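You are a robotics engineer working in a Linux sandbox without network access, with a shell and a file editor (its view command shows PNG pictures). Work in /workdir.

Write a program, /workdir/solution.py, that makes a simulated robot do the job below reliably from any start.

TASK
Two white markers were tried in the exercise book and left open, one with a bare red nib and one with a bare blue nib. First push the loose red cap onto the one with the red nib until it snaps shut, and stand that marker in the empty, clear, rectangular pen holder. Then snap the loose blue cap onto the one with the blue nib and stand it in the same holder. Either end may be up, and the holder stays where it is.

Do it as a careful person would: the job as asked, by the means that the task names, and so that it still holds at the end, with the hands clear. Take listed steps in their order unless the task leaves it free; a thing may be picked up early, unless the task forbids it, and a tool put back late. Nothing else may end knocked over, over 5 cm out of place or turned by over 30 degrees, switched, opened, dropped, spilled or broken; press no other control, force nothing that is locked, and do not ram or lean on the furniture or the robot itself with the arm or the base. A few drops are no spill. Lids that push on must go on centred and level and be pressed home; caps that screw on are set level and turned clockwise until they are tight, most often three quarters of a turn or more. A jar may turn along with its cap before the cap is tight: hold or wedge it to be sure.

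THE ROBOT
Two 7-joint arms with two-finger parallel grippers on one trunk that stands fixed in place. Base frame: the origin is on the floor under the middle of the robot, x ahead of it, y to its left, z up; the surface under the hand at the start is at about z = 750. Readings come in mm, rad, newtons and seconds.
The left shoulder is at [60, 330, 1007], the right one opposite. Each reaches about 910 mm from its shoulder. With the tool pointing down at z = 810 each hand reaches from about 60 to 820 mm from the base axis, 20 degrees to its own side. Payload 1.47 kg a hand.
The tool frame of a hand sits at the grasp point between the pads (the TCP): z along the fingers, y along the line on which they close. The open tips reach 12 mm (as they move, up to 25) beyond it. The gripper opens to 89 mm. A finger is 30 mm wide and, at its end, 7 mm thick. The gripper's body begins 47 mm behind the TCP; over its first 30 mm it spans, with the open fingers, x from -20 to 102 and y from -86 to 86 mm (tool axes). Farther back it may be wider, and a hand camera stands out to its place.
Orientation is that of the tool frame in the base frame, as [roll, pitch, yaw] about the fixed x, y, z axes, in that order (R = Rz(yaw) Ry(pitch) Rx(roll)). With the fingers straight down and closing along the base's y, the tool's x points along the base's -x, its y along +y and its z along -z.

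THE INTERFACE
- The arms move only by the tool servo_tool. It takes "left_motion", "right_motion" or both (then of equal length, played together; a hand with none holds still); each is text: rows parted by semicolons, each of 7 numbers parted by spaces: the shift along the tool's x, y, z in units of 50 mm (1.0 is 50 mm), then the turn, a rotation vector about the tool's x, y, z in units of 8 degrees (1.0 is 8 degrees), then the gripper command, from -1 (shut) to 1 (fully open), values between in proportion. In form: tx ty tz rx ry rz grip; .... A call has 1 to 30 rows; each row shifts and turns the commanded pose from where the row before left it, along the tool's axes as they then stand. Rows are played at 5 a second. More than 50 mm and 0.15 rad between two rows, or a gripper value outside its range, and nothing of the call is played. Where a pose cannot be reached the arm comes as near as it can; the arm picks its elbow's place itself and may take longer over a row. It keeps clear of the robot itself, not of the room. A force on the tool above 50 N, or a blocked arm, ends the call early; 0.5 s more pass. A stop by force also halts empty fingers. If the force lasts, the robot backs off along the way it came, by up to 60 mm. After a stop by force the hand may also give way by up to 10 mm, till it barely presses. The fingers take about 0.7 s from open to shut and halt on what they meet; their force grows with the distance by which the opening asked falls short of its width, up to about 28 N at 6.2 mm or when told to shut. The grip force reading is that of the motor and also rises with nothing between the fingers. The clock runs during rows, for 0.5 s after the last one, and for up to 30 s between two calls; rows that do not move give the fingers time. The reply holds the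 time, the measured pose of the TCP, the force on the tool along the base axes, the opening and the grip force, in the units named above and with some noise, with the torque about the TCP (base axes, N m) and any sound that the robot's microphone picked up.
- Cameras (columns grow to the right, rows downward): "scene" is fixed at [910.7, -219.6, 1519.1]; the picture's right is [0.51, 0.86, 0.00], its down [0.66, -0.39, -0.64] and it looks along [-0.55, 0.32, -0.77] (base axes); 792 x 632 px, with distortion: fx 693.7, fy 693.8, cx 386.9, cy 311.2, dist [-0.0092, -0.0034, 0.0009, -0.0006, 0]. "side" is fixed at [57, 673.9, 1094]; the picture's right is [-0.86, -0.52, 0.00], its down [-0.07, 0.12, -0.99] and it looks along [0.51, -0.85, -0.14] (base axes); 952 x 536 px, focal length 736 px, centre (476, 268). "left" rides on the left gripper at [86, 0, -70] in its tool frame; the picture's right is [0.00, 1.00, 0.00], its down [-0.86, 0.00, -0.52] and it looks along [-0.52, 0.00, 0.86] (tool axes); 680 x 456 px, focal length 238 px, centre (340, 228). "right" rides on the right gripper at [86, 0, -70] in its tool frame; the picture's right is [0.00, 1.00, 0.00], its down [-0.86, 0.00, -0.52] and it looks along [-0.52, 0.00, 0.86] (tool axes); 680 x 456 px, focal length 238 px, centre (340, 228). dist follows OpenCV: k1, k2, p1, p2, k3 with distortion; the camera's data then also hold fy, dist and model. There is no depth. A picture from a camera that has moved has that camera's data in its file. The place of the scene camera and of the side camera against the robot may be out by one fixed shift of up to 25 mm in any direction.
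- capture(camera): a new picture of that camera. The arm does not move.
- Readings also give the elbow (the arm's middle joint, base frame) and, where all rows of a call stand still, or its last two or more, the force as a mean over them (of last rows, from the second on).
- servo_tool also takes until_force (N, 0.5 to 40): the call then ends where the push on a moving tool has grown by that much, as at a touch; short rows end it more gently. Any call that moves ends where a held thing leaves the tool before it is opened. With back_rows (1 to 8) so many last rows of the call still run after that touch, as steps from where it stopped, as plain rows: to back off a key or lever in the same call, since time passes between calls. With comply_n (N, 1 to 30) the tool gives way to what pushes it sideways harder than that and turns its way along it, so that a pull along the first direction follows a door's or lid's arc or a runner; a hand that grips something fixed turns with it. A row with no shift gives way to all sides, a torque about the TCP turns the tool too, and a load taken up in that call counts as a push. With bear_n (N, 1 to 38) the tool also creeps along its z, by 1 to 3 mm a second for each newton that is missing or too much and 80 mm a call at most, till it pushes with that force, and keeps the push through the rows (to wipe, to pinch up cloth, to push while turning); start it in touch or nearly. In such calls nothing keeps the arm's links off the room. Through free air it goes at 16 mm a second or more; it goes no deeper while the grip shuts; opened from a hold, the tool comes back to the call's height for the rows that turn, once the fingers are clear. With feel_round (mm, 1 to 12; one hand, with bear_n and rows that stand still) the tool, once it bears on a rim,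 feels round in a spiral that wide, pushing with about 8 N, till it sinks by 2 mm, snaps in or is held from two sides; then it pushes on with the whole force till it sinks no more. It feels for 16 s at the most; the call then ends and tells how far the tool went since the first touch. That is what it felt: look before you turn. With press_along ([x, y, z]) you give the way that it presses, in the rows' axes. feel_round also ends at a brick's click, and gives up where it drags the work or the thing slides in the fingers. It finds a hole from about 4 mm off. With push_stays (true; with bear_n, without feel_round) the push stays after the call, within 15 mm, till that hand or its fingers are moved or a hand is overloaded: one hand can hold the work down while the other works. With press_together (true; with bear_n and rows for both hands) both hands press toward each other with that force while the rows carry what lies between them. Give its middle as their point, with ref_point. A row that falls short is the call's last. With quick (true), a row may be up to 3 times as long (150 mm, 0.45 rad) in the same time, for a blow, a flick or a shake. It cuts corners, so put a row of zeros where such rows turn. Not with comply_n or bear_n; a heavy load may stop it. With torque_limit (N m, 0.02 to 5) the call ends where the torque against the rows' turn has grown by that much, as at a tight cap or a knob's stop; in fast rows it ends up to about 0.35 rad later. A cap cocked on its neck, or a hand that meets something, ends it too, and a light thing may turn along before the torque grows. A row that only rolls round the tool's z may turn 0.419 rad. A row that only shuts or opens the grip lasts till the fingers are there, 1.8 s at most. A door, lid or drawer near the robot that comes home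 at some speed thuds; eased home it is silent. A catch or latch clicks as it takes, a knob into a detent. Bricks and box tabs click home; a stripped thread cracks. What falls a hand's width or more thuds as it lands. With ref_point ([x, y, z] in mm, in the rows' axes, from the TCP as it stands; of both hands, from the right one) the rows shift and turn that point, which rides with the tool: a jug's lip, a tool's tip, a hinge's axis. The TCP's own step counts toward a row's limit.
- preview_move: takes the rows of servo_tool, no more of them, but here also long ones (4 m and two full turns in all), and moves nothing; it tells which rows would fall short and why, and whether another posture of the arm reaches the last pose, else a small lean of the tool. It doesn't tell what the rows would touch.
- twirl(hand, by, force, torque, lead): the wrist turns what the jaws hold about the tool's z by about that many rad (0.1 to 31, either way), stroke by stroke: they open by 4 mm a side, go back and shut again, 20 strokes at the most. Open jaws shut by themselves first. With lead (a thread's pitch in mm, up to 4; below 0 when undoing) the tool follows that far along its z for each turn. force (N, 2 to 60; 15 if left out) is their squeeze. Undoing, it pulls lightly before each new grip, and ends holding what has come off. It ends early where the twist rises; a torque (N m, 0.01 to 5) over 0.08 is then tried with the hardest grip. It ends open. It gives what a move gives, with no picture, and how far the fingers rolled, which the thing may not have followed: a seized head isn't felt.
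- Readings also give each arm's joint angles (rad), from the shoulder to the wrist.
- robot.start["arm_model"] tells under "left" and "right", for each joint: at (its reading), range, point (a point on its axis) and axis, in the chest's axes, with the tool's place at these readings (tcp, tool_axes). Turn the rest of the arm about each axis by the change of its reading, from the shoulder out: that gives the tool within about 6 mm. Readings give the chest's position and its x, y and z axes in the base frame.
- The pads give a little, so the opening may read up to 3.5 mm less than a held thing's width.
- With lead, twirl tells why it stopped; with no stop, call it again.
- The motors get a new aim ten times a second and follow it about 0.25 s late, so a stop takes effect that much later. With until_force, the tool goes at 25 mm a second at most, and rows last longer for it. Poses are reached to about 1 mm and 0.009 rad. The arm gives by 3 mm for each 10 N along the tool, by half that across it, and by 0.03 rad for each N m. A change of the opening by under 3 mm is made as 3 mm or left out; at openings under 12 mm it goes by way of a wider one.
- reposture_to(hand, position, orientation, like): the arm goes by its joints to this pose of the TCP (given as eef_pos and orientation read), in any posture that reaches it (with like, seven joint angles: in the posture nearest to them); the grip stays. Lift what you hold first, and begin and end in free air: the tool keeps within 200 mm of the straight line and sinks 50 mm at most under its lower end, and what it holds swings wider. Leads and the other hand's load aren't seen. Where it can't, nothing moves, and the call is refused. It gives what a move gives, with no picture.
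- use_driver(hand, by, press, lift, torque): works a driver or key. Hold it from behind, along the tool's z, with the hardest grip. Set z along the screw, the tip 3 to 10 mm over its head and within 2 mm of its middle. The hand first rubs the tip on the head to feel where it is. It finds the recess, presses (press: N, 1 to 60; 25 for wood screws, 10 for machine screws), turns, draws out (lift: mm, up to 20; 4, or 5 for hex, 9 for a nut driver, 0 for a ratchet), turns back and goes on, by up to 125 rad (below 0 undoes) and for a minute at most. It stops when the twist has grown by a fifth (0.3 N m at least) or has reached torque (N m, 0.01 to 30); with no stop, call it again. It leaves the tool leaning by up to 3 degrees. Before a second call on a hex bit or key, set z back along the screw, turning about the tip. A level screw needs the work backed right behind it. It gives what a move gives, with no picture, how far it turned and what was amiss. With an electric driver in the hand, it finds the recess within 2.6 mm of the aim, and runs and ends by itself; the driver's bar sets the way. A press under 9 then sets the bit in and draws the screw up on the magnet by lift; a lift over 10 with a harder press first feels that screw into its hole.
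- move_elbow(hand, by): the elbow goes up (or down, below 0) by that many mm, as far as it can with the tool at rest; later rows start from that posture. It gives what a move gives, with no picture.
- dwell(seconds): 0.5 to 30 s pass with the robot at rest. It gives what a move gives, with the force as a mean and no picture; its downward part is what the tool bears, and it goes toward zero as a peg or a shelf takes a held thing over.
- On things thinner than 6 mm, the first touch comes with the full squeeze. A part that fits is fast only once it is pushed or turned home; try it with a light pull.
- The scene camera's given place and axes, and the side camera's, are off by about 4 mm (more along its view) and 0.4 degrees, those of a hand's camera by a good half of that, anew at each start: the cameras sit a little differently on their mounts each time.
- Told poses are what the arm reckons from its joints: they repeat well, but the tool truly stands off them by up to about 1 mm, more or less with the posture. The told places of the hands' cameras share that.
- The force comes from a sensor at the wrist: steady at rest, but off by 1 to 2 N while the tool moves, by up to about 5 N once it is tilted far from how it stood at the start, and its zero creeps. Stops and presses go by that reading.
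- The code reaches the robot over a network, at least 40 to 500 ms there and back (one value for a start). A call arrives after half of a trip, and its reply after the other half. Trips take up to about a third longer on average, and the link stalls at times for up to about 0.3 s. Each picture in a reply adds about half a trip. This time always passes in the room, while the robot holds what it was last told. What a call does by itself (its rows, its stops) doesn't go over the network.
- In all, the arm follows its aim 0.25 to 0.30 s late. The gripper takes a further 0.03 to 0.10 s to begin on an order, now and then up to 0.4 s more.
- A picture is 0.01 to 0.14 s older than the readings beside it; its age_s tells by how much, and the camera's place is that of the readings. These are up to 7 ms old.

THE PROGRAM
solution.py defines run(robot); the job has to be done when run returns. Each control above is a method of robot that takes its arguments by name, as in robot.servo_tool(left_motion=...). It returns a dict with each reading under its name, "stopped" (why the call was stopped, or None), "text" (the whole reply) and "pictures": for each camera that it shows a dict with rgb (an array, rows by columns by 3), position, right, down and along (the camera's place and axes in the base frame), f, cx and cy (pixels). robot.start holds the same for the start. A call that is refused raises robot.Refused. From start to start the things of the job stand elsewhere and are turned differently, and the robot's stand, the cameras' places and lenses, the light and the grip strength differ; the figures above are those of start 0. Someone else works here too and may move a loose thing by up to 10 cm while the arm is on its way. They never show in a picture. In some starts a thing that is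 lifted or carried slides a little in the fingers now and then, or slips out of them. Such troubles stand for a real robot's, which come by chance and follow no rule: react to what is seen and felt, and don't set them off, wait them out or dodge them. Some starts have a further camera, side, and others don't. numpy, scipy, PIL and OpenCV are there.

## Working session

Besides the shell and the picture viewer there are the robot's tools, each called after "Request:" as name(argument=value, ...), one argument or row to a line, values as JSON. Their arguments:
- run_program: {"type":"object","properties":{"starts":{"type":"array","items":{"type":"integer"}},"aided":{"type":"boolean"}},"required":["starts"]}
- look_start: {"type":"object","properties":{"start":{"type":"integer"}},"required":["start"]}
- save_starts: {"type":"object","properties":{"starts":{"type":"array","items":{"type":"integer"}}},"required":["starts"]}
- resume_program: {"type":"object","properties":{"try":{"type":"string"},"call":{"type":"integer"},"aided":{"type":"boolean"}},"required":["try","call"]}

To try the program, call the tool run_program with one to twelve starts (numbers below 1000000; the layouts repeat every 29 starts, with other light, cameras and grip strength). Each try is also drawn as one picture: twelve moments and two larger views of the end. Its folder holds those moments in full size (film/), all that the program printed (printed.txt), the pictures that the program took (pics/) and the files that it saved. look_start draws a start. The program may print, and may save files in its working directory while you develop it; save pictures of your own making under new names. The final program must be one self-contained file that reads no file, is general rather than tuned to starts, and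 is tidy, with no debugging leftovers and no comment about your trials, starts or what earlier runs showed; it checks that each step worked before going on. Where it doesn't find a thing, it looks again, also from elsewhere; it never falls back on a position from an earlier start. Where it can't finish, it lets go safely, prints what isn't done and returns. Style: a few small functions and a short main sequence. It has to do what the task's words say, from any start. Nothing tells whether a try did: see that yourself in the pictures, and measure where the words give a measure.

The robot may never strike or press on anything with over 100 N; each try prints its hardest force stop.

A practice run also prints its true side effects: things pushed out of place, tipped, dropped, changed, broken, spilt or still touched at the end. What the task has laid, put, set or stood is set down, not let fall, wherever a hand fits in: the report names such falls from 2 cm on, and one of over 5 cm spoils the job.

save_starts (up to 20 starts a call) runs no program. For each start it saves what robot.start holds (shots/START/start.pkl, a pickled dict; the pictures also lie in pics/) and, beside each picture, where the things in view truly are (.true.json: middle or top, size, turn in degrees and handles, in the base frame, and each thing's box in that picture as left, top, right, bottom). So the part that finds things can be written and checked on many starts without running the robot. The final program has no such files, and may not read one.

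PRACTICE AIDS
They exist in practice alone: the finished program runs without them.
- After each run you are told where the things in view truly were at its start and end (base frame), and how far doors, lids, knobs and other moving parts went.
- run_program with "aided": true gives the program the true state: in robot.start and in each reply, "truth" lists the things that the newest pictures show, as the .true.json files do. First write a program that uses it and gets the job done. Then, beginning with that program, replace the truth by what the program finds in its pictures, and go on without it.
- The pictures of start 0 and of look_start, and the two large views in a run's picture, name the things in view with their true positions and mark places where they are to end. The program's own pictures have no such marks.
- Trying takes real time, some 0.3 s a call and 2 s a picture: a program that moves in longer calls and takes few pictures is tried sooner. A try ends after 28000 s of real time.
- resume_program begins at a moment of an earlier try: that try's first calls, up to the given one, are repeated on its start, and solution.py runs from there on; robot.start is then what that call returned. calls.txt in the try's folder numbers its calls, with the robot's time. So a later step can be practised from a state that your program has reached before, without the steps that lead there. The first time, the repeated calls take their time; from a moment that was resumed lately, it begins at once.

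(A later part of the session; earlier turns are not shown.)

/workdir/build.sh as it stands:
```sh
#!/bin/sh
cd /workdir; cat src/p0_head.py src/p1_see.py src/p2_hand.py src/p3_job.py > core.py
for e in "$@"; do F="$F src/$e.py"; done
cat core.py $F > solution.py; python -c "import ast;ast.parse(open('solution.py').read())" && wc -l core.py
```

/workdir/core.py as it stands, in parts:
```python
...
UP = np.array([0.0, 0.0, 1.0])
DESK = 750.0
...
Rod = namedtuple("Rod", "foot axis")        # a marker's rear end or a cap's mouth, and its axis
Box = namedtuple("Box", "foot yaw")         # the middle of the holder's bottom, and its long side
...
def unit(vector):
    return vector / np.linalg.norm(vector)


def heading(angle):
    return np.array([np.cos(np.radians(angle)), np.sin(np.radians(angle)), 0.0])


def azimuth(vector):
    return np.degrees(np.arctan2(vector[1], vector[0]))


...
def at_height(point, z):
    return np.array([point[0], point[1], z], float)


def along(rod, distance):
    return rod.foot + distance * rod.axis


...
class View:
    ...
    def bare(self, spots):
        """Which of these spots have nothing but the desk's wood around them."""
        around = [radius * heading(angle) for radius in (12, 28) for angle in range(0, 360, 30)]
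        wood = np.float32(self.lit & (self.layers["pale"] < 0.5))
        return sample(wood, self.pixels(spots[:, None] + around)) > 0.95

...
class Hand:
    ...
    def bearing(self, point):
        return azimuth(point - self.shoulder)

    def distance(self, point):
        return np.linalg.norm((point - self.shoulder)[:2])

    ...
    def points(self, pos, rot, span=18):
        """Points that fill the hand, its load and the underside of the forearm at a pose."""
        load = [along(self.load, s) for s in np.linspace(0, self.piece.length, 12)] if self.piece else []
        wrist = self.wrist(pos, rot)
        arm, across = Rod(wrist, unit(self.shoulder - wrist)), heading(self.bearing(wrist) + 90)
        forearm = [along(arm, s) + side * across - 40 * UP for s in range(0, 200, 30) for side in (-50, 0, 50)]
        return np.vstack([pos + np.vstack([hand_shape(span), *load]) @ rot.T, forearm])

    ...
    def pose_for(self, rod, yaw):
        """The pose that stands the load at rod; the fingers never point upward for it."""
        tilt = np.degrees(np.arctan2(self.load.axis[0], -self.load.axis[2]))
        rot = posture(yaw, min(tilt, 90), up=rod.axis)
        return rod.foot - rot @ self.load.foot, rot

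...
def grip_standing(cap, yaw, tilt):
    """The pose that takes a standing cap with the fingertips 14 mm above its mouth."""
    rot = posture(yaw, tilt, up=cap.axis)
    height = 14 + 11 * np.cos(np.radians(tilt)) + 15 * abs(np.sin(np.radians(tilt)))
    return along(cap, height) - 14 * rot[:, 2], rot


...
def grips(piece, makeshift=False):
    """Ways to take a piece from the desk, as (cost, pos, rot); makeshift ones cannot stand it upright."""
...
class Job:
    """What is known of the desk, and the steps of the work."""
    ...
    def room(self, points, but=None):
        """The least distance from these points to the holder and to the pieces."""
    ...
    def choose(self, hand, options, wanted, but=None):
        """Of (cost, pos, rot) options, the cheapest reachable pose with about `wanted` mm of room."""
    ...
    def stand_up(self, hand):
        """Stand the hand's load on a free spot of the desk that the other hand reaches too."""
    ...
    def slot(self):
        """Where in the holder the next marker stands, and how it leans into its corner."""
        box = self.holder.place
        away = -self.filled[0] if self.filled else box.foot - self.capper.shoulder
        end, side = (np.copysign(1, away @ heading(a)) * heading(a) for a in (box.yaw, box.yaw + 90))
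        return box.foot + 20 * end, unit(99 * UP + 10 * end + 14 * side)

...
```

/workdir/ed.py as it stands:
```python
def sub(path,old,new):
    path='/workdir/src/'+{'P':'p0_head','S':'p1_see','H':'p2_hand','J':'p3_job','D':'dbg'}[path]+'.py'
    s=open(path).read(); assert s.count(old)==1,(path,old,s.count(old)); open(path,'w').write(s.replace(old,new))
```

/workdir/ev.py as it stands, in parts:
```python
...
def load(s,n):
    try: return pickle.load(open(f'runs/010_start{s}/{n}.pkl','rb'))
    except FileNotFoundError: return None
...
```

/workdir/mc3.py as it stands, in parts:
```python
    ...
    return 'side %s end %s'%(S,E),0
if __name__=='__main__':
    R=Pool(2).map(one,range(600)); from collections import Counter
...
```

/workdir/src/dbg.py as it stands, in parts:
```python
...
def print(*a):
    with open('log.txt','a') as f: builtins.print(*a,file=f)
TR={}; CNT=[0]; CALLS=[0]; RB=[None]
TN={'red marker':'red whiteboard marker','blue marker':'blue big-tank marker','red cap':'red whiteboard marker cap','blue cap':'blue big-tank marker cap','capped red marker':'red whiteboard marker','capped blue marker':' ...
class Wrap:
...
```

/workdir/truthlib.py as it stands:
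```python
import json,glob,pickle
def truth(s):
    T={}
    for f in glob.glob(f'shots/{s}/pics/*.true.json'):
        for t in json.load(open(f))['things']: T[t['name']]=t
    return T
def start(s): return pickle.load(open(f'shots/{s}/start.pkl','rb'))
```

```bash
cd /workdir; for s in 3 8; do echo "=== $s"; grep -vE '^      v|found pen holder' runs/026_start$s/log.txt | cut -c1-150 ; done
```

```text
=== 3
  found red cap [650.9 149.9 750. ] err [ 0.9 -0.1  0. ] tilt 0/0 yaw 0/-90.0
  chose left [650.9 153.6 792. ] [  90.    0. -165.] room 6
  grab left red cap 14.4 err [-0.1 -0.1  0. ] tilt 0/0 yaw 0/-90.0 t 54.2 call 35
  chose left [569.5 238.2 792.7] [ 120.    0. -140.] room 79
  feel left True left [-0.6  1.2 15.1] foot [579.4 221.2 753.1] F [0.6 0.8 0.7] el 1261 J1 0.34 J2 0.38 J7 -2.25
  found red cap [580.5 221.1 750. ] err [0.5 1.1 0. ] tilt 0/0 yaw 0/-61.0
FORCED left red cap
the left hand has no room
  found red cap [581.3 220.4 750. ] err [1.3 0.4 0. ] tilt 0/0 yaw 0/-61.0
FORCED right red cap
the right hand has no room
  found blue cap [530.9 118.8 750. ] err [ 0.9 -0.2  0.5] tilt 0/0 yaw 0/-90.0
  chose left [530.9 118.8 789. ] [-150.    0.  180.] room 28
  grab left blue cap 18.5 err [1.  0.3 0.5] tilt 0/0 yaw 0/-90.0 t 117.9 call 73
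  chose left [507.6 101.5 785.8] [ 120.    0. -140.] room 57
  feel left True left [ 0.5 -0.4 18.9] foot [520.4  79.7 756.8] F [0.7 0.9 0.3] el 1267 J1 0.95 J2 0.35 J7 -2.25
  found red marker [ 689.4 -198.3  758. ] err [-0.5  1.3  0. ] tilt 90/90 yaw 173/117.0
FORCED right red marker
  chose right [ 619.5 -189.7  776.5] [ -7.   0. 180.] room 67
  grab right red marker 15.5 err [-0.1  0.   0. ] tilt 90/90 yaw 173/-98.0 t 170.8 call 99
  chose right [ 660.  -140.   776.6] [-90.    0.  179.9] room 69
  feel right True left [ 0.6 -0.7 17.7] foot [ 660.1 -210.7  757.7] F [-0.3 -0.1  0.3] el 1177 J1 0.56 J2 0.79 J7 -1.43
  laid down
  found red marker [ 661.  -209.4  758. ] err [0.  2.1 0. ] tilt 90/90 yaw 90/89.0
  moved after release [1.  1.3 0.3] 0.9999613933047127
JOB
  found red cap [581.2 220.5 750. ] err [1.2 0.5 0. ] tilt 0/0 yaw 0/-61.0
  found red marker [ 660.5 -210.1  758. ] err [0.1 1.4 0. ] tilt 90/90 yaw 90/89.0
  chose right [ 661.2 -123.1  776.5] [-90.5   0.  180. ] room 62
  grab right red marker 15.5 err [0.6 1.5 0. ] tilt 90/90 yaw 90/-170.0 t 237.8 call 137
  chose left [581.2 220.5 789. ] [-180.    0.  180.] room 43
  grab left red cap 14.8 err [ 1.5 -0.7  0. ] tilt 0/0 yaw 0/-61.0 t 257.9 call 149
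  chose right [565.4   2.2 839.3] [-73.    0.  -90.2] room 33
  feel right True left [ 0.2  0.4 17. ] foot [560.3  20.1 751. ] F [0. 0. 0.] el 1125 J1 0.29 J2 0.99 J7 -2.50
  refit red marker v18 score 0.63 [ 0.2 -0.4  0. ] err [ 0.2 -0.   0.7] tilt 0/0 yaw 124/-73.0
  refit red cap v18 score 0.67 [ 0.   0.  -0.8] err [ 1.8 -0.   0.1] tilt 1/0 yaw -14/-74.0
  feel left False left [ 1.3 -1.   7.3] foot [560.4  18.9 867.5] F [-1.   1.2  7.4] el 1251 J1 0.71 J2 0.43 J7 0.27
    short left [559.8  19.6 948.9] [-0.8  0.3 -5.7] 0.0 [0.72, 0.39, -0.19, 1.61, 0.07, 1.12, 0.29]
  feel left True left [ 0.3 -0.9  8.8] foot  F [0.2 0.2 1.2] el 1252 J1 0.70 J2 0.43 J7 0.28
    ! 320.3 snap None
  press True 23 [-2.2  0.6 22.3] [-2.2 -0.1 23.4] [-2.7  1.9 24.9] [-0.1 -0.2  0.2] [556.1  20.1 941.7]
  grab left capped red marker 14.1 err [0.3 0.2 0.8] tilt 0/0 yaw 126/-73.0 t 329.8 call 197
  chose left [ 651.6   67.6 1075.3] [ 156.1    0.  -151.1] room 63
  refit capped red marker v20 score 0.44 [-3.  3.  0.] err [-0.2  0.2 -3.3] tilt 0/0 yaw 99/-84.0
  feel left True left [ 1.2 -0.9 12.4] foot [658.3  63.1 750.4] F [0.8 0.1 1.1] el 1260 J1 0.64 J2 0.38 J7 -0.14
  feel left False left [-1.3 -0.1 -0.5] foot [656.6  63.8 751.9] F [0.7 0.1 0.4] el 1233 J1 0.66 J2 0.54 J7 -0.06
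  in holder [ 21.1 -35.7 135. ] [[669.0, 56.0, 824.0], 11] t 395.4
finish True
  found blue cap [522.8  89.7 759.4] err [ 0.7 -0.6  0.4] tilt 90/91 yaw 114/-156.0
  found blue marker [ 530.1 -177.6  759. ] err [-0.1  2.4  0. ] tilt 90/90 yaw 87/86.0
  chose left [509.9 117.9 780.7] [-65.5   0.  150. ] room 66
  grab left blue cap 19.6 err [-1.8  3.  -0.6] tilt 90/91 yaw 114/-157.0 t 434.4 call 259
  chose left [557.4 140.5 783.3] [  97.2    0.  -119.7] room 37
  feel left True left [-1.1  1.4 20. ] foot [558.7 121.4 754. ] F [-0.5  1.2  0.6] el 1199 J1 2.48 J2 -0.73 J7 -2.42
  found blue cap [559.6 120.3 750. ] err [ 0.6 -0.7  0.5] tilt 0/0 yaw 0/37.0
  chose right [ 533.4 -107.7  776.5] [-92.8   0.  180. ] room 90
  grab right blue marker 17.8 err [-0.4  1.5  0. ] tilt 90/90 yaw 88/34.0 t 489.0 call 285
  chose left [559.6 120.3 789. ] [-150.    0.  180.] room 15
  grab left blue cap 18.9 err [ 0.1 -0.4  0.5] tilt 0/0 yaw 0/37.0 t 509.7 call 297
  chose right [561.  -17.5 821.4] [-86.6   0.  -90. ] room 58
  feel right True left [ 1.   0.2 17.8] foot [561.    0.2 751.8] F [ 0.2 -0.2  0. ] el 1151 J1 0.36 J2 0.90 J7 -2.64
  refit blue marker v32 score 0.65 [-0.6  0.   0. ] err [-0.   0.2  1.3] tilt 0/0 yaw -154/-86.0
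  refit blue cap v32 score 0.80 [ 0.  -0.2 -0.2] err [-0.3 -0.1 -0.4] tilt 0/0 yaw -38/-20.0
  feel left True left [ 0.5 -1.   7.3] foot [561.5  -0.9 844.6] F [-0.6  0.3  1.3] el 1194 J1 2.96 J2 -0.79 J7 0.54
  feel left True left [-0.3 -0.   9.1] foot  F [-0.3  0.1  1.1] el 1198 J1 2.96 J2 -0.78 J7 0.54
    ! 570.0 snap None
  press True 15 [-0.8  1.1 15.7] [-2.   1.4 17.2] [-2.1  2.1 18. ] [0.5 0.2 0.4] [559.7   0.8 921.9]
  grab left capped blue marker 18.5 err [ 0.1 -0.   1.2] tilt 0/0 yaw -146/-86.0 t 581.2 call 340
  chose left [ 652.5  106.3 1053.1] [ 159.3    0.  -150.5] room 51
  refit capped blue marker v34 score 0.60 [-0.8  1.9  0. ] err [ 0.1 -0.5 -1.2] tilt 0/0 yaw -7/-80.0
  feel left True left [ 0.3  0.4 14.2] foot [655.6 105.7 752.1] F [ 0.8 -0.1  1. ] el 1248 J1 2.76 J2 -0.49 J7 0.57
  feel left False left [-0.5  0.2 -0.1] foot [654.4 105.7 753.9] F [0.8 0.1 0.5] el 1257 J1 2.66 J2 -0.43 J7 1.00
  in holder [-18.   30.4 113.5] [[646.0, 112.0, 814.0], 9] t 647.7
finish True
END t 651.7 calls 380
=== 8
  found red cap [600.3 199.5 750. ] err [ 0.3 -0.5  0. ] tilt 0/0 yaw 0/-90.0
  chose left [600.3 199.5 789. ] [-180.    0.  180.] room 81
  grab left red cap 14.8 err [ 1.7 -0.6  0. ] tilt 0/0 yaw 0/-90.0 t 54.1 call 35
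  chose left [607.5 161.7 785.6] [ 120.    0. -140.] room 45
  feel left True left [-0.1  0.2 18.5] foot [620.  140.3 756.4] F [-0.1 -0.3  0.2] el 1241 J1 0.42 J2 0.49 J7 -2.14
  found red cap [611.2 138.7 758. ] err [0.3 0.3 1. ] tilt 90/94 yaw 120/-141.0
FORCED left red cap
  chose left [610.1 158.8 780.7] [  29.5    0.  -150. ] room 70
  grab left red cap 36.1 err [-2.1 -1.   1. ] tilt 90/94 yaw 121/-141.0 t 105.9 call 60
  chose left [560.  280.  780.3] [ 180.    -0.1 -150. ] room 57
  feel left True left [ 0.5  0.7 17.8] foot [569.1 298.7 757.8] F [ 0.  -0.5 -0.1] el 1262 J1 0.50 J2 0.38 J7 0.72
  laid down
  found red cap [567.4 298.6 758. ] err [-0.1 -0.4  1. ] tilt 90/94 yaw -88/10.0
  moved after release [-1.7 -0.2  0.2] 0.999738030869627
  found red cap [566.9 298.4 758. ] err [-0.5 -0.6  1. ] tilt 90/94 yaw -88/10.0
FORCED right red cap
  chose right [565.3 267.6 783.9] [ 92. -12. 135.] room 19
  grab right red cap 13.3 err [-2.7 -3.5  0. ] tilt 90/94 yaw -88/20.0 t 163.3 call 89
  chose right [580.  300.  783.2] [ 90. -12. 135.] room 42
    short right [580.  300.  947.6] [ 1.  -3.   2.7] 1.9 [0.9, 0.87, -0.14, 1.11, 0.94, 0.58, 1.68]
  feel right True left [  1.4  -1.9 135.2] foot [587.7 329.1 919.2] F [-0.2  0.1 -0.1] el 1154 J1 0.90 J2 0.88 J7 1.66
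the right hand met something on its way
the right hand fell short
  chose right [540.  300.  783.2] [ 90. -12. 135.] room 33
  feel right True left [-0.8  0.4 18.3] foot [544.8 330.7 758.2] F [-0.5 -0.2  0.4] el 1107 J1 0.86 J2 1.05 J7 1.38
  laid down
  found blue cap [480.3 169.7 750. ] err [0.3 0.7 0.5] tilt 0/0 yaw 0/-90.0
  chose left [480.3 169.7 789. ] [-120.    0.  180.] room 23
  grab left blue cap 18.2 err [0.4 0.8 0.5] tilt 0/0 yaw 0/-90.0 t 228.6 call 121
  chose left [577.7 172.9 786.2] [ 150.    0. -140.] room 43
  feel left True left [ 0.7  0.2 18.6] foot [600.7 160.2 756.6] F [ 0.1 -0.3  0.2] el 1255 J1 0.43 J2 0.41 J7 -2.37
  found red marker [ 639.9 -150.3  758. ] err [-0.  -0.1  0. ] tilt 90/90 yaw 172/117.0
FORCED right red marker
  chose right [ 570.  -141.1  776.5] [ -7.5   0.  180. ] room 68
  grab right red marker 15.6 err [-0.4 -0.2  0. ] tilt 90/90 yaw 172/72.0 t 281.3 call 147
  chose right [ 560. -240.  776.] [-90.   -0.  179.9] room 81
  feel right True left [ 0.5 -1.  17.8] foot [ 560.4 -312.6  758.1] F [0.6 0.  0.5] el 1252 J1 0.29 J2 0.43 J7 -1.45
  laid down
  found red marker [ 561.4 -312.2  758. ] err [1.1 0.3 0. ] tilt 90/90 yaw 90/90.0
  moved after release [ 0.9  0.4 -0.1] 0.9999833273947624
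JOB
  found red cap [545.4 334.2 758. ] err [0.2 0.3 1. ] tilt 90/94 yaw -88/49.0
  found red marker [ 561. -313.  758.] err [ 1.  -0.5  0. ] tilt 90/90 yaw 90/90.0
  chose left [545.2 303.3 780.7] [ 82.5   0.  150. ] room 27
  grab left red cap 12.9 err [-1.4 -4.4  1. ] tilt 90/93 yaw -89/84.0 t 350.7 call 186
  chose left [533.2 242.  782.8] [ 107.1    0.  -120.2] room 42
  feel left True left [ 0.7 -0.1 21.6] foot [540.8 220.2 755.4] F [ 0.3 -0.2  0.8] el 1246 J1 -0.03 J2 0.46 J7 -2.65
  found red cap [542.3 221.  750. ] err [0.3 0.  0. ] tilt 0/0 yaw 0/-74.0
  chose right [ 561.  -226.   776.5] [ -90.    0. -180.] room 85
  grab right red marker 15.6 err [-0.8  0.6  0. ] tilt 90/90 yaw 90/-178.0 t 398.0 call 211
  chose left [542.3 221.  789. ] [-180.    0.  180.] room 19
  grab left red cap 14.8 err [ 1.8 -1.1  0. ] tilt 0/0 yaw 0/-73.0 t 417.3 call 223
  chose right [544.2 -57.8 838.5] [-76.9   0.  -90.1] room 43
  feel right True left [ 0.9  0.8 16.5] foot [541.1 -38.9 750.6] F [0.  0.2 0.6] el 1154 J1 0.13 J2 0.88 J7 -2.61
  refit red marker v23 score 0.52 [-0.4  0.6 -0.2] err [-0.1 -0.4 -0.3] tilt 0/0 yaw 101/-78.0
  refit red cap v23 score 0.69 [ 0.   1.1 -1.8] err [ 1.6 -0.3 -1.2] tilt 4/0 yaw -19/-91.0
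  feel left True left [ 0.5 -0.4  7.3] foot [541.3 -39.8 866.5] F [0.4 0.  1.3] el 1245 J1 0.47 J2 0.47 J7 0.44
  feel left True left [ 0.6 -0.2  9.8] foot  F [ 0.2 -0.4  0.9] el 1239 J1 0.47 J2 0.50 J7 0.42
    ! 473.9 snap None
  press True 18 [-1.8  0.2 15.9] [-1.4  0.3 16.5] [-1.9  1.4 17. ] [-0.6 -0.4 -0.7] [539.4 -38.2 941.6]
  grab left capped red marker 14.1 err [-0.  -0.2 -0.1] tilt 0/0 yaw 104/-78.0 t 481.7 call 264
  chose left [ 513.8   48.8 1073.9] [ 148.2    0.  -165.2] room 63
  refit capped red marker v25 score 0.62 [0.  2.6 0. ] err [ 0.1 -0.  -2.5] tilt 0/0 yaw 45/-92.0
  feel left True left [ 1.5  0.1 12.7] foot [517.9  46.4 750.7] F [ 0.1 -0.4  0.1] el 1292 J1 0.36 J2 0.12 J7 0.03
  feel left False left [-0.8  0.2 -0. ] foot [517.7  47.2 752.8] F [ 0.2 -0.2 -0.4] el 1281 J1 0.46 J2 0.23 J7 0.25
  in holder [ 19.5 -37.2 135. ] [[518.0, 33.0, 824.0], 12] t 546.6
finish True
  found blue cap [601.4 158.7 759.4] err [-0.2 -0.1 -0.6] tilt 90/90 yaw 148/-121.0
  found blue marker [ 481.1 -130.4  759. ] err [ 0.7 -0.4  0. ] tilt 90/90 yaw 88/86.0
  chose left [575.  174.9 780.7] [-31.5   0.  150. ] room 43
  grab left blue cap 18.2 err [-1.8  1.1 -0.6] tilt 90/90 yaw 148/-121.0 t 587.5 call 327
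  chose left [536.9 161.2 783.1] [  98.4    0.  -119.9] room 45
  feel left True left [ 0.4 -0.5 18. ] foot [540.3 139.6 751.9] F [0.2 0.1 0.6] el 1218 J1 2.52 J2 -0.64 J7 -2.52
  found blue cap [539.8 141.  750. ] err [-0.2  1.   0.5] tilt 0/0 yaw 0/-53.0
  chose right [481.8 -65.3 782.3] [ -92.5    7.  -164. ] room 21
  grab right blue marker 17.9 err [-0.6  0.6  0. ] tilt 90/90 yaw 87/179.0 t 642.7 call 353
  chose left [539.8 141.  789. ] [-135.    0.  180.] room 17
  grab left blue cap 19.8 err [-0.5  1.   0.5] tilt 0/0 yaw 0/-53.0 t 665.5 call 366
  chose right [520.  -64.9 820.6] [-89.6   0.  -90. ] room 37
  feel right True left [-0.3  0.1 19.2] foot [519.7 -59.9 753.2] F [-0.1 -0.2  1.1] el 1183 J1 0.21 J2 0.76 J7 -2.77
  refit blue marker v37 score 0.58 [-0.2  0.   0. ] err [ 0.5 -0.4  0.7] tilt 16/16 yaw 90/-84.0
  refit blue cap v37 score 0.79 [ 0.8  0.2 -0.9] err [ 0.7 -0.4 -0.2] tilt 15/16 yaw 84/-128.0
  feel left True left [1.2 1.2 7.3] foot [520.6 -35.2 843.1] F [-0.5  0.3  0.9] el 1240 J1 2.84 J2 -0.56 J7 0.30
  feel left True left [1.  2.3 8.8] foot  F [ 0.1 -0.2  1.1] el 1243 J1 2.81 J2 -0.55 J7 0.29
    ! 724.1 snap None
  press True 18 [-2.4  7.  22.5] [-2.   6.9 23.3] [-2.2  6.1 22.7] [0.  0.4 0.1] [517.2 -11.4 917.1]
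  grab left capped blue marker 19.4 err [-0.4  0.1  0.5] tilt 16/18 yaw 90/-86.0 t 735.0 call 410
  chose left [ 478.7   68.5 1051.2] [ 148.     0.  -165.1] room 52
  refit capped blue marker v39 score 0.72 [-0.8  1.7  0.4] err [ 0.4  0.7 -1.3] tilt 1/2 yaw 155/-88.0
  feel left True left [ 1.3 -0.5 14.6] foot [480.8  67.4 752.6] F [ 0.5 -0.5  1.3] el 1297 J1 2.61 J2 -0.08 J7 0.10
  feel left False left [ 0.1  0.3 -0. ] foot [480.8  67.7 754.5] F [-0.2 -0.5  0.1] el 1301 J1 2.57 J2 0.08 J7 -0.48
  in holder [-20.5  29.3 113.5] [[477.0, 78.0, 814.0], 11] t 800.1
finish True
END t 803.6 calls 450
```

View /workdir/runs/026_start8/film.png

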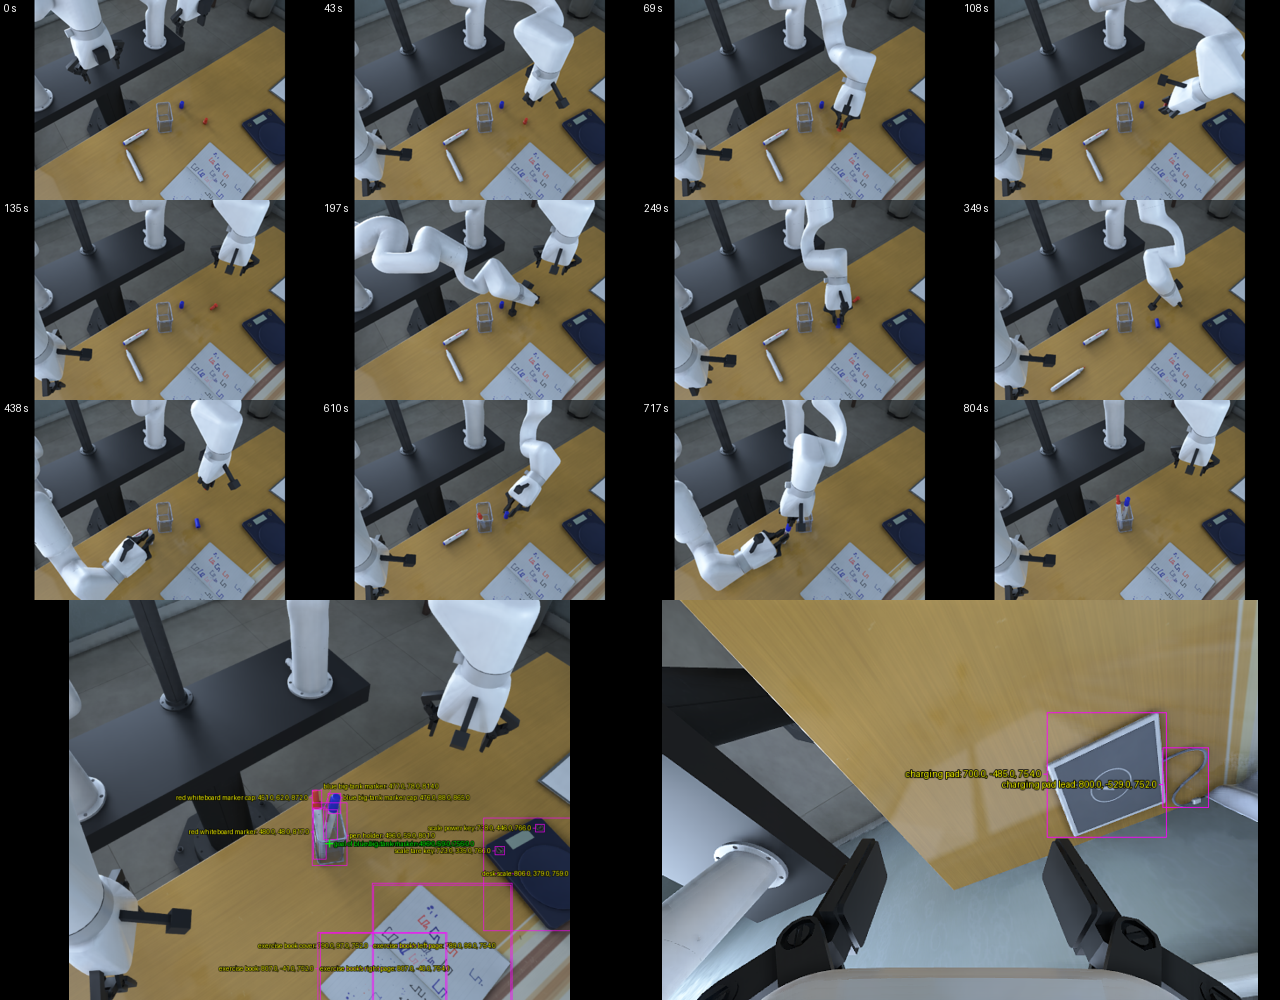

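```bash
cd /workdir && python - <<'E'
import pickle,glob
for f in sorted(glob.glob('runs/026_start8/v*.pkl'))[24:]:
    d=pickle.load(open(f,'rb')); T=d['T']
    print(f[16:], T['red whiteboard marker']['centre'],T['red whiteboard marker']['tilt'],T['red whiteboard marker cap']['centre'],T['pen holder']['centre'],T['pen holder']['yaw'])
E
```

```text
v25_l_stand_in_holder.pkl [517.0, 47.0, 985.0] 0 [517.0, 47.0, 1048.0] [499.0, 57.0, 801.0] 151.0
v26_r_stand_in_holder.pkl [517.0, 46.0, 985.0] 0 [517.0, 47.0, 1048.0] [499.0, 57.0, 801.0] 151.0
v27_l_look_at.pkl [518.0, 33.0, 824.0] 12 [519.0, 20.0, 886.0] [499.0, 57.0, 801.0] 151.0
v28_l_look_at.pkl [518.0, 33.0, 824.0] 12 [519.0, 20.0, 886.0] [499.0, 57.0, 801.0] 151.0
v29_l_look_at.pkl [518.0, 33.0, 824.0] 12 [519.0, 20.0, 886.0] [499.0, 57.0, 801.0] 151.0
v30_l_look_at.pkl [518.0, 33.0, 824.0] 12 [519.0, 20.0, 886.0] [499.0, 57.0, 801.0] 151.0
v31_l_look_at.pkl [518.0, 33.0, 824.0] 12 [519.0, 20.0, 886.0] [499.0, 57.0, 801.0] 151.0
v32_r_look_at.pkl [518.0, 33.0, 824.0] 12 [519.0, 20.0, 886.0] [499.0, 57.0, 801.0] 151.0
v33_l_take.pkl [518.0, 33.0, 824.0] 12 [519.0, 20.0, 886.0] [499.0, 57.0, 801.0] 151.0
v34_l_look_at.pkl [518.0, 33.0, 824.0] 12 [519.0, 20.0, 886.0] [499.0, 57.0, 801.0] 151.0
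v35_r_take.pkl [518.0, 33.0, 824.0] 12 [519.0, 20.0, 886.0] [499.0, 57.0, 801.0] 151.0
v36_l_take.pkl [518.0, 33.0, 824.0] 12 [519.0, 20.0, 886.0] [499.0, 57.0, 801.0] 151.0
v37_l_put_cap_on.pkl [518.0, 33.0, 824.0] 12 [519.0, 20.0, 886.0] [499.0, 57.0, 801.0] 151.0
v38_r_put_cap_on.pkl [518.0, 33.0, 824.0] 12 [519.0, 20.0, 886.0] [499.0, 57.0, 801.0] 151.0
v39_l_stand_in_holder.pkl [483.0, 54.0, 818.0] 30 [451.0, 59.0, 873.0] [498.0, 57.0, 801.0] 150.0
v40_r_stand_in_holder.pkl [483.0, 54.0, 818.0] 30 [451.0, 59.0, 873.0] [498.0, 57.0, 801.0] 150.0
v41_l_look_at.pkl [480.0, 48.0, 817.0] 31 [451.0, 62.0, 872.0] [496.0, 59.0, 801.0] 153.0
v42_l_look_at.pkl [480.0, 48.0, 817.0] 31 [451.0, 62.0, 872.0] [496.0, 59.0, 801.0] 153.0
v43_l_look_at.pkl [480.0, 48.0, 817.0] 31 [451.0, 62.0, 872.0] [496.0, 59.0, 801.0] 153.0
```

```bash
cd /workdir && cat > e4.py <<'E'
from ed import sub
sub('H','''self.pos - pos) > 6:''','''self.pos - pos) > 12:''')
sub('J','''                options.append((cost - min(self.room([spot + 160 * UP]), 80) / 2, pos, rot))''','''                top = pos + rot @ along(hand.load, hand.piece.length)
                options.append((cost - min(self.room([top]), 100) / 2, pos, rot))''')
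E
python e4.py && ./build.sh dbg && cat > off.py <<'E'
import sys,numpy as np
from core import *
from truthlib import truth,start
np.set_printoptions(precision=0,suppress=True,linewidth=200)
class Fake:
    def __init__(s,n): s.start=start(n)
    def preview_move(s,**k): return {}
def setup(n):
    j=Job(Fake(n)); T=truth(n); T0=truth(0)
    h=T['pen holder']; j.holder.place=Box(at_height(h['centre'],DESK),h['yaw'])
    off=np.subtract(T['blue big-tank marker']['centre'],T0['blue big-tank marker']['centre'])
    for pen,nm,a in zip(j.pens,('red whiteboard marker','blue big-tank marker'),(172,87)):
        pen.marker.place=Rod(T0[nm]['centre']+off-pen.marker.length/2*heading(a),heading(a))
        pen.cap.place=Rod(at_height(T0[nm+' cap']['centre']+off,DESK),UP)
    grid=np.mgrid[320:700:20,-300:301:20,DESK:DESK+1].reshape(3,-1).T; e=380+off[0]
    j.bare=grid[(grid[:,0]>e+24)&((grid[:,0]<e+270)|(grid[:,1]<-200+off[1]))]
    for h in j.hands: h.park_x=j.bare[:,0].min()+140
    return j
class Stop(Exception): pass
def take(j,hand,piece):
    pos,rot=j.choose(hand,grips(piece),14,piece); r=j.room(hand.points(pos,rot),piece); rod=piece.place
    hand.load=Rod((rod.foot-pos)@rot*(1,0,1),unit(rod.axis@rot*(1,0,1))); hand.piece=piece; piece.place=None
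    return r
def one(n):
    j=setup(n); out=[]
    for pen in j.pens:
        j.chosen=[]
        try:
            a=take(j,j.steady,pen.marker); b=take(j,j.capper,pen.cap)
            def tr(*a): raise Stop
            j.steady.travel=tr; j.clear_away=lambda h:0
            try: j.stand_up(j.steady)
            except Stop: pass
            pos,rot=j.chosen[-1]; m=Rod(pos+rot@j.steady.load.foot,rot@j.steady.load.axis); yaw=azimuth(rot[:,1])+90
            cap=Rod(along(m,pen.seat),m.axis); cp=j.capper.pose_for(cap,yaw-120)
            ho=grip_standing(cap,yaw-120,np.clip((j.capper.distance(j.holder.place.foot)-500)/5,15,45))
            out.append('%3.0f %3.0f | %s incl %2.0f turn %3.0f room %3.0f capper %3.0f %3.0f edge %3.0f'%(a,b,m.foot[:2],np.degrees(np.arccos(min(1,m.axis[2]))),yaw-j.steady.bearing(m.foot),j.room(j.steady.points(pos,rot),None),j.room(j.capper.points(*cp),None),j.room(j.capper.points(*ho),None),m.foot[0]-j.steady.park_x+168))
        except Trouble as t: out.append(str(t))
        j.steady.piece=j.capper.piece=None
        foot,lean=j.slot(); j.filled.append(foot+135*lean-j.holder.place.foot)
    return '%2d %s %s'%(n,j.holder.place.foot[:2],'  || '.join(out))
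if __name__=='__main__':
    from multiprocessing import Pool
    print('\n'.join(Pool(2).map(one,range(29))))
E
time python off.py
```

```text
890 core.py
 0 [581.  85.]  52  18 | [540. -40.] incl  0 turn  72 room  43 capper  77  77 edge 148  ||  38  23 | [540. -40.] incl  0 turn  60 room  90 capper  51  55 edge 148
 1 [568. 103.]  52  17 | [500. -20.] incl  0 turn  60 room  40 capper  76  76 edge 168  ||  81  28 | [480. -20.] incl  0 turn  60 room  84 capper  72  75 edge 148
 2 [503. -11.]  52  40 | [620. 140.] incl  0 turn  60 room  41 capper 119 116 edge 228  ||  13  17 | [620. 140.] incl  8 turn  60 room  41 capper 116 116 edge 228
 3 [657.  85.]  52   6 | [560.   0.] incl  0 turn  72 room  31 capper  66  69 edge 128  ||  91  28 | [540.   0.] incl  0 turn  60 room  73 capper  69  73 edge 108
 4 [548.  -2.]  52  22 | [640. 180.] incl  0 turn  60 room  27 capper 127 126 edge 248  ||  23  24 | [ 460. -120.] incl  0 turn  60 room  83 capper  58  60 edge  68
 5 [611.  17.]  52  15 | [520. -60.] incl  0 turn  72 room  33 capper  54  61 edge 128  ||  81  29 | [500. -80.] incl  0 turn  60 room  79 capper  69  73 edge 108
 6 [525. -70.]  15  96 | [ 380. -140.] incl  0 turn  72 room  43 capper 106 110 edge  48  ||  16 103 | [ 420. -160.] incl  8 turn  60 room  83 capper  62  67 edge  88
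 7 [511.   5.]  52  88 | [620. 180.] incl  0 turn  60 room  42 capper 115 117 edge 188  ||  16  16 | [620. 160.] incl 16 turn  60 room  39 capper 137 136 edge 188
 8 [499.  57.]  52  80 | [600. 220.] incl  0 turn  60 room  40 capper 130 127 edge 208  ||  12  23 | [600. 220.] incl 16 turn  60 room  40 capper 149 144 edge 208
 9 [624.  35.]  52  14 | [ 480. -100.] incl  0 turn  60 room  34 capper 114 117 edge  48  ||  42  27 | [500.   0.] incl  0 turn  60 room  42 capper  59  73 edge  68
10 [496.  15.]  52  57 | [600. 180.] incl  0 turn  60 room  40 capper 117 114 edge 208  ||  20  15 | [600. 180.] incl 16 turn  60 room  42 capper 135 134 edge 208
11 [499. 278.]  52  17 | [500.   0.] incl  0 turn  60 room  41 capper 119 123 edge 168  || 126  16 | [500.   0.] incl  0 turn  60 room 227 capper 182 175 edge 168
12 [616.  78.]  52  15 | [ 480. -100.] incl  0 turn  60 room  34 capper 114 114 edge  48  ||  58  21 | [540. -40.] incl  0 turn  60 room  79 capper  65  65 edge 108
13 [458.  61.]  52  96 | [600.  60.] incl  0 turn  60 room  37 capper  76  79 edge 168  ||  52  16 | [600.  80.] incl  0 turn  60 room  44 capper  70  44 edge 168
14 [472. -34.]  52  96 | [600.  80.] incl  0 turn  72 room  43 capper  98 100 edge 168  ||  16  22 | [600. 100.] incl  0 turn  60 room  42 capper  83  81 edge 168
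15 [430.  86.]  52  96 | [560.   0.] incl  0 turn  60 room  43 capper 100 103 edge 168  ||  13  15 | [560.   0.] incl  0 turn  60 room  85 capper  94  55 edge 168
16 [564. -83.]  14  96 | [ 420. -140.] incl 16 turn  60 room  41 capper  70  75 edge  28  ||   4 123 | [ 420. -100.] incl 16 turn  60 room  47 capper  75  75 edge  28
17 [352.  -3.]  52  96 | [500.   0.] incl  0 turn  60 room  40 capper  98  99 edge 168  ||  28  32 | [500.   0.] incl  0 turn  60 room  55 capper  77  57 edge 168
18 [672. 238.]  52  20 | [580.  20.] incl  0 turn  72 room  37 capper 118 119 edge 148  || 126  68 | [580.  20.] incl  0 turn  60 room 177 capper 138 135 edge 148
19 [682. -80.]  22  96 | [ 480. -100.] incl  0 turn  60 room  34 capper 114 121 edge  48  ||  39 145 | [520.   0.] incl  0 turn  60 room  39 capper 101 113 edge  88
20 [510. 220.]  52  19 | [560.   0.] incl  0 turn  60 room  42 capper 132 133 edge 168  || 126  20 | [560.   0.] incl  0 turn  60 room 180 capper 144 137 edge 168
21 [558. -26.]  52  58 | [ 480. -100.] incl  0 turn  72 room  37 capper  49  56 edge 148  ||  42  88 | [ 440. -120.] incl  0 turn  60 room  86 capper  75  80 edge 108
22 [407.  37.]  52  96 | [560.   0.] incl  0 turn  60 room  43 capper  95  98 edge 168  ||  20  42 | [560.   0.] incl  0 turn  60 room  79 capper  81  56 edge 168
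23 [672.  41.]  52  41 | [480. -80.] incl  0 turn  60 room  44 capper 113 119 edge  48  ||  69  69 | [540. -20.] incl  0 turn  60 room  84 capper  75  81 edge 108
24 [638.   1.]  52  33 | [520. -40.] incl  0 turn  72 room  31 capper  69  74 edge 128  ||  76  67 | [500. -20.] incl  0 turn  60 room  42 capper  59  82 edge 108
25 [452.   4.]  52  95 | [600.  60.] incl  0 turn  60 room  38 capper  94  94 edge 208  ||  18  16 | [600.  60.] incl 16 turn  60 room  38 capper  81  76 edge 208
26 [463.  28.]  52  96 | [580.  20.] incl  0 turn  72 room  40 capper  73  76 edge 148  ||  53  24 | [600.  60.] incl  0 turn  60 room  43 capper  81  58 edge 168
27 [372.  20.]  52  96 | [520.   0.] incl  0 turn  60 room  51 capper  85  88 edge 188  ||  17  17 | [520.   0.] incl  0 turn  60 room  70 capper  73  49 edge 188
28 [422.  11.]  52  96 | [560.   0.] incl  0 turn  60 room  42 capper  74  77 edge 168  ||  18  15 | [580.  20.] incl  8 turn  60 room  52 capper  73  55 edge 188
real	0m25.252s
user	0m45.859s
sys	0m0.135s
```

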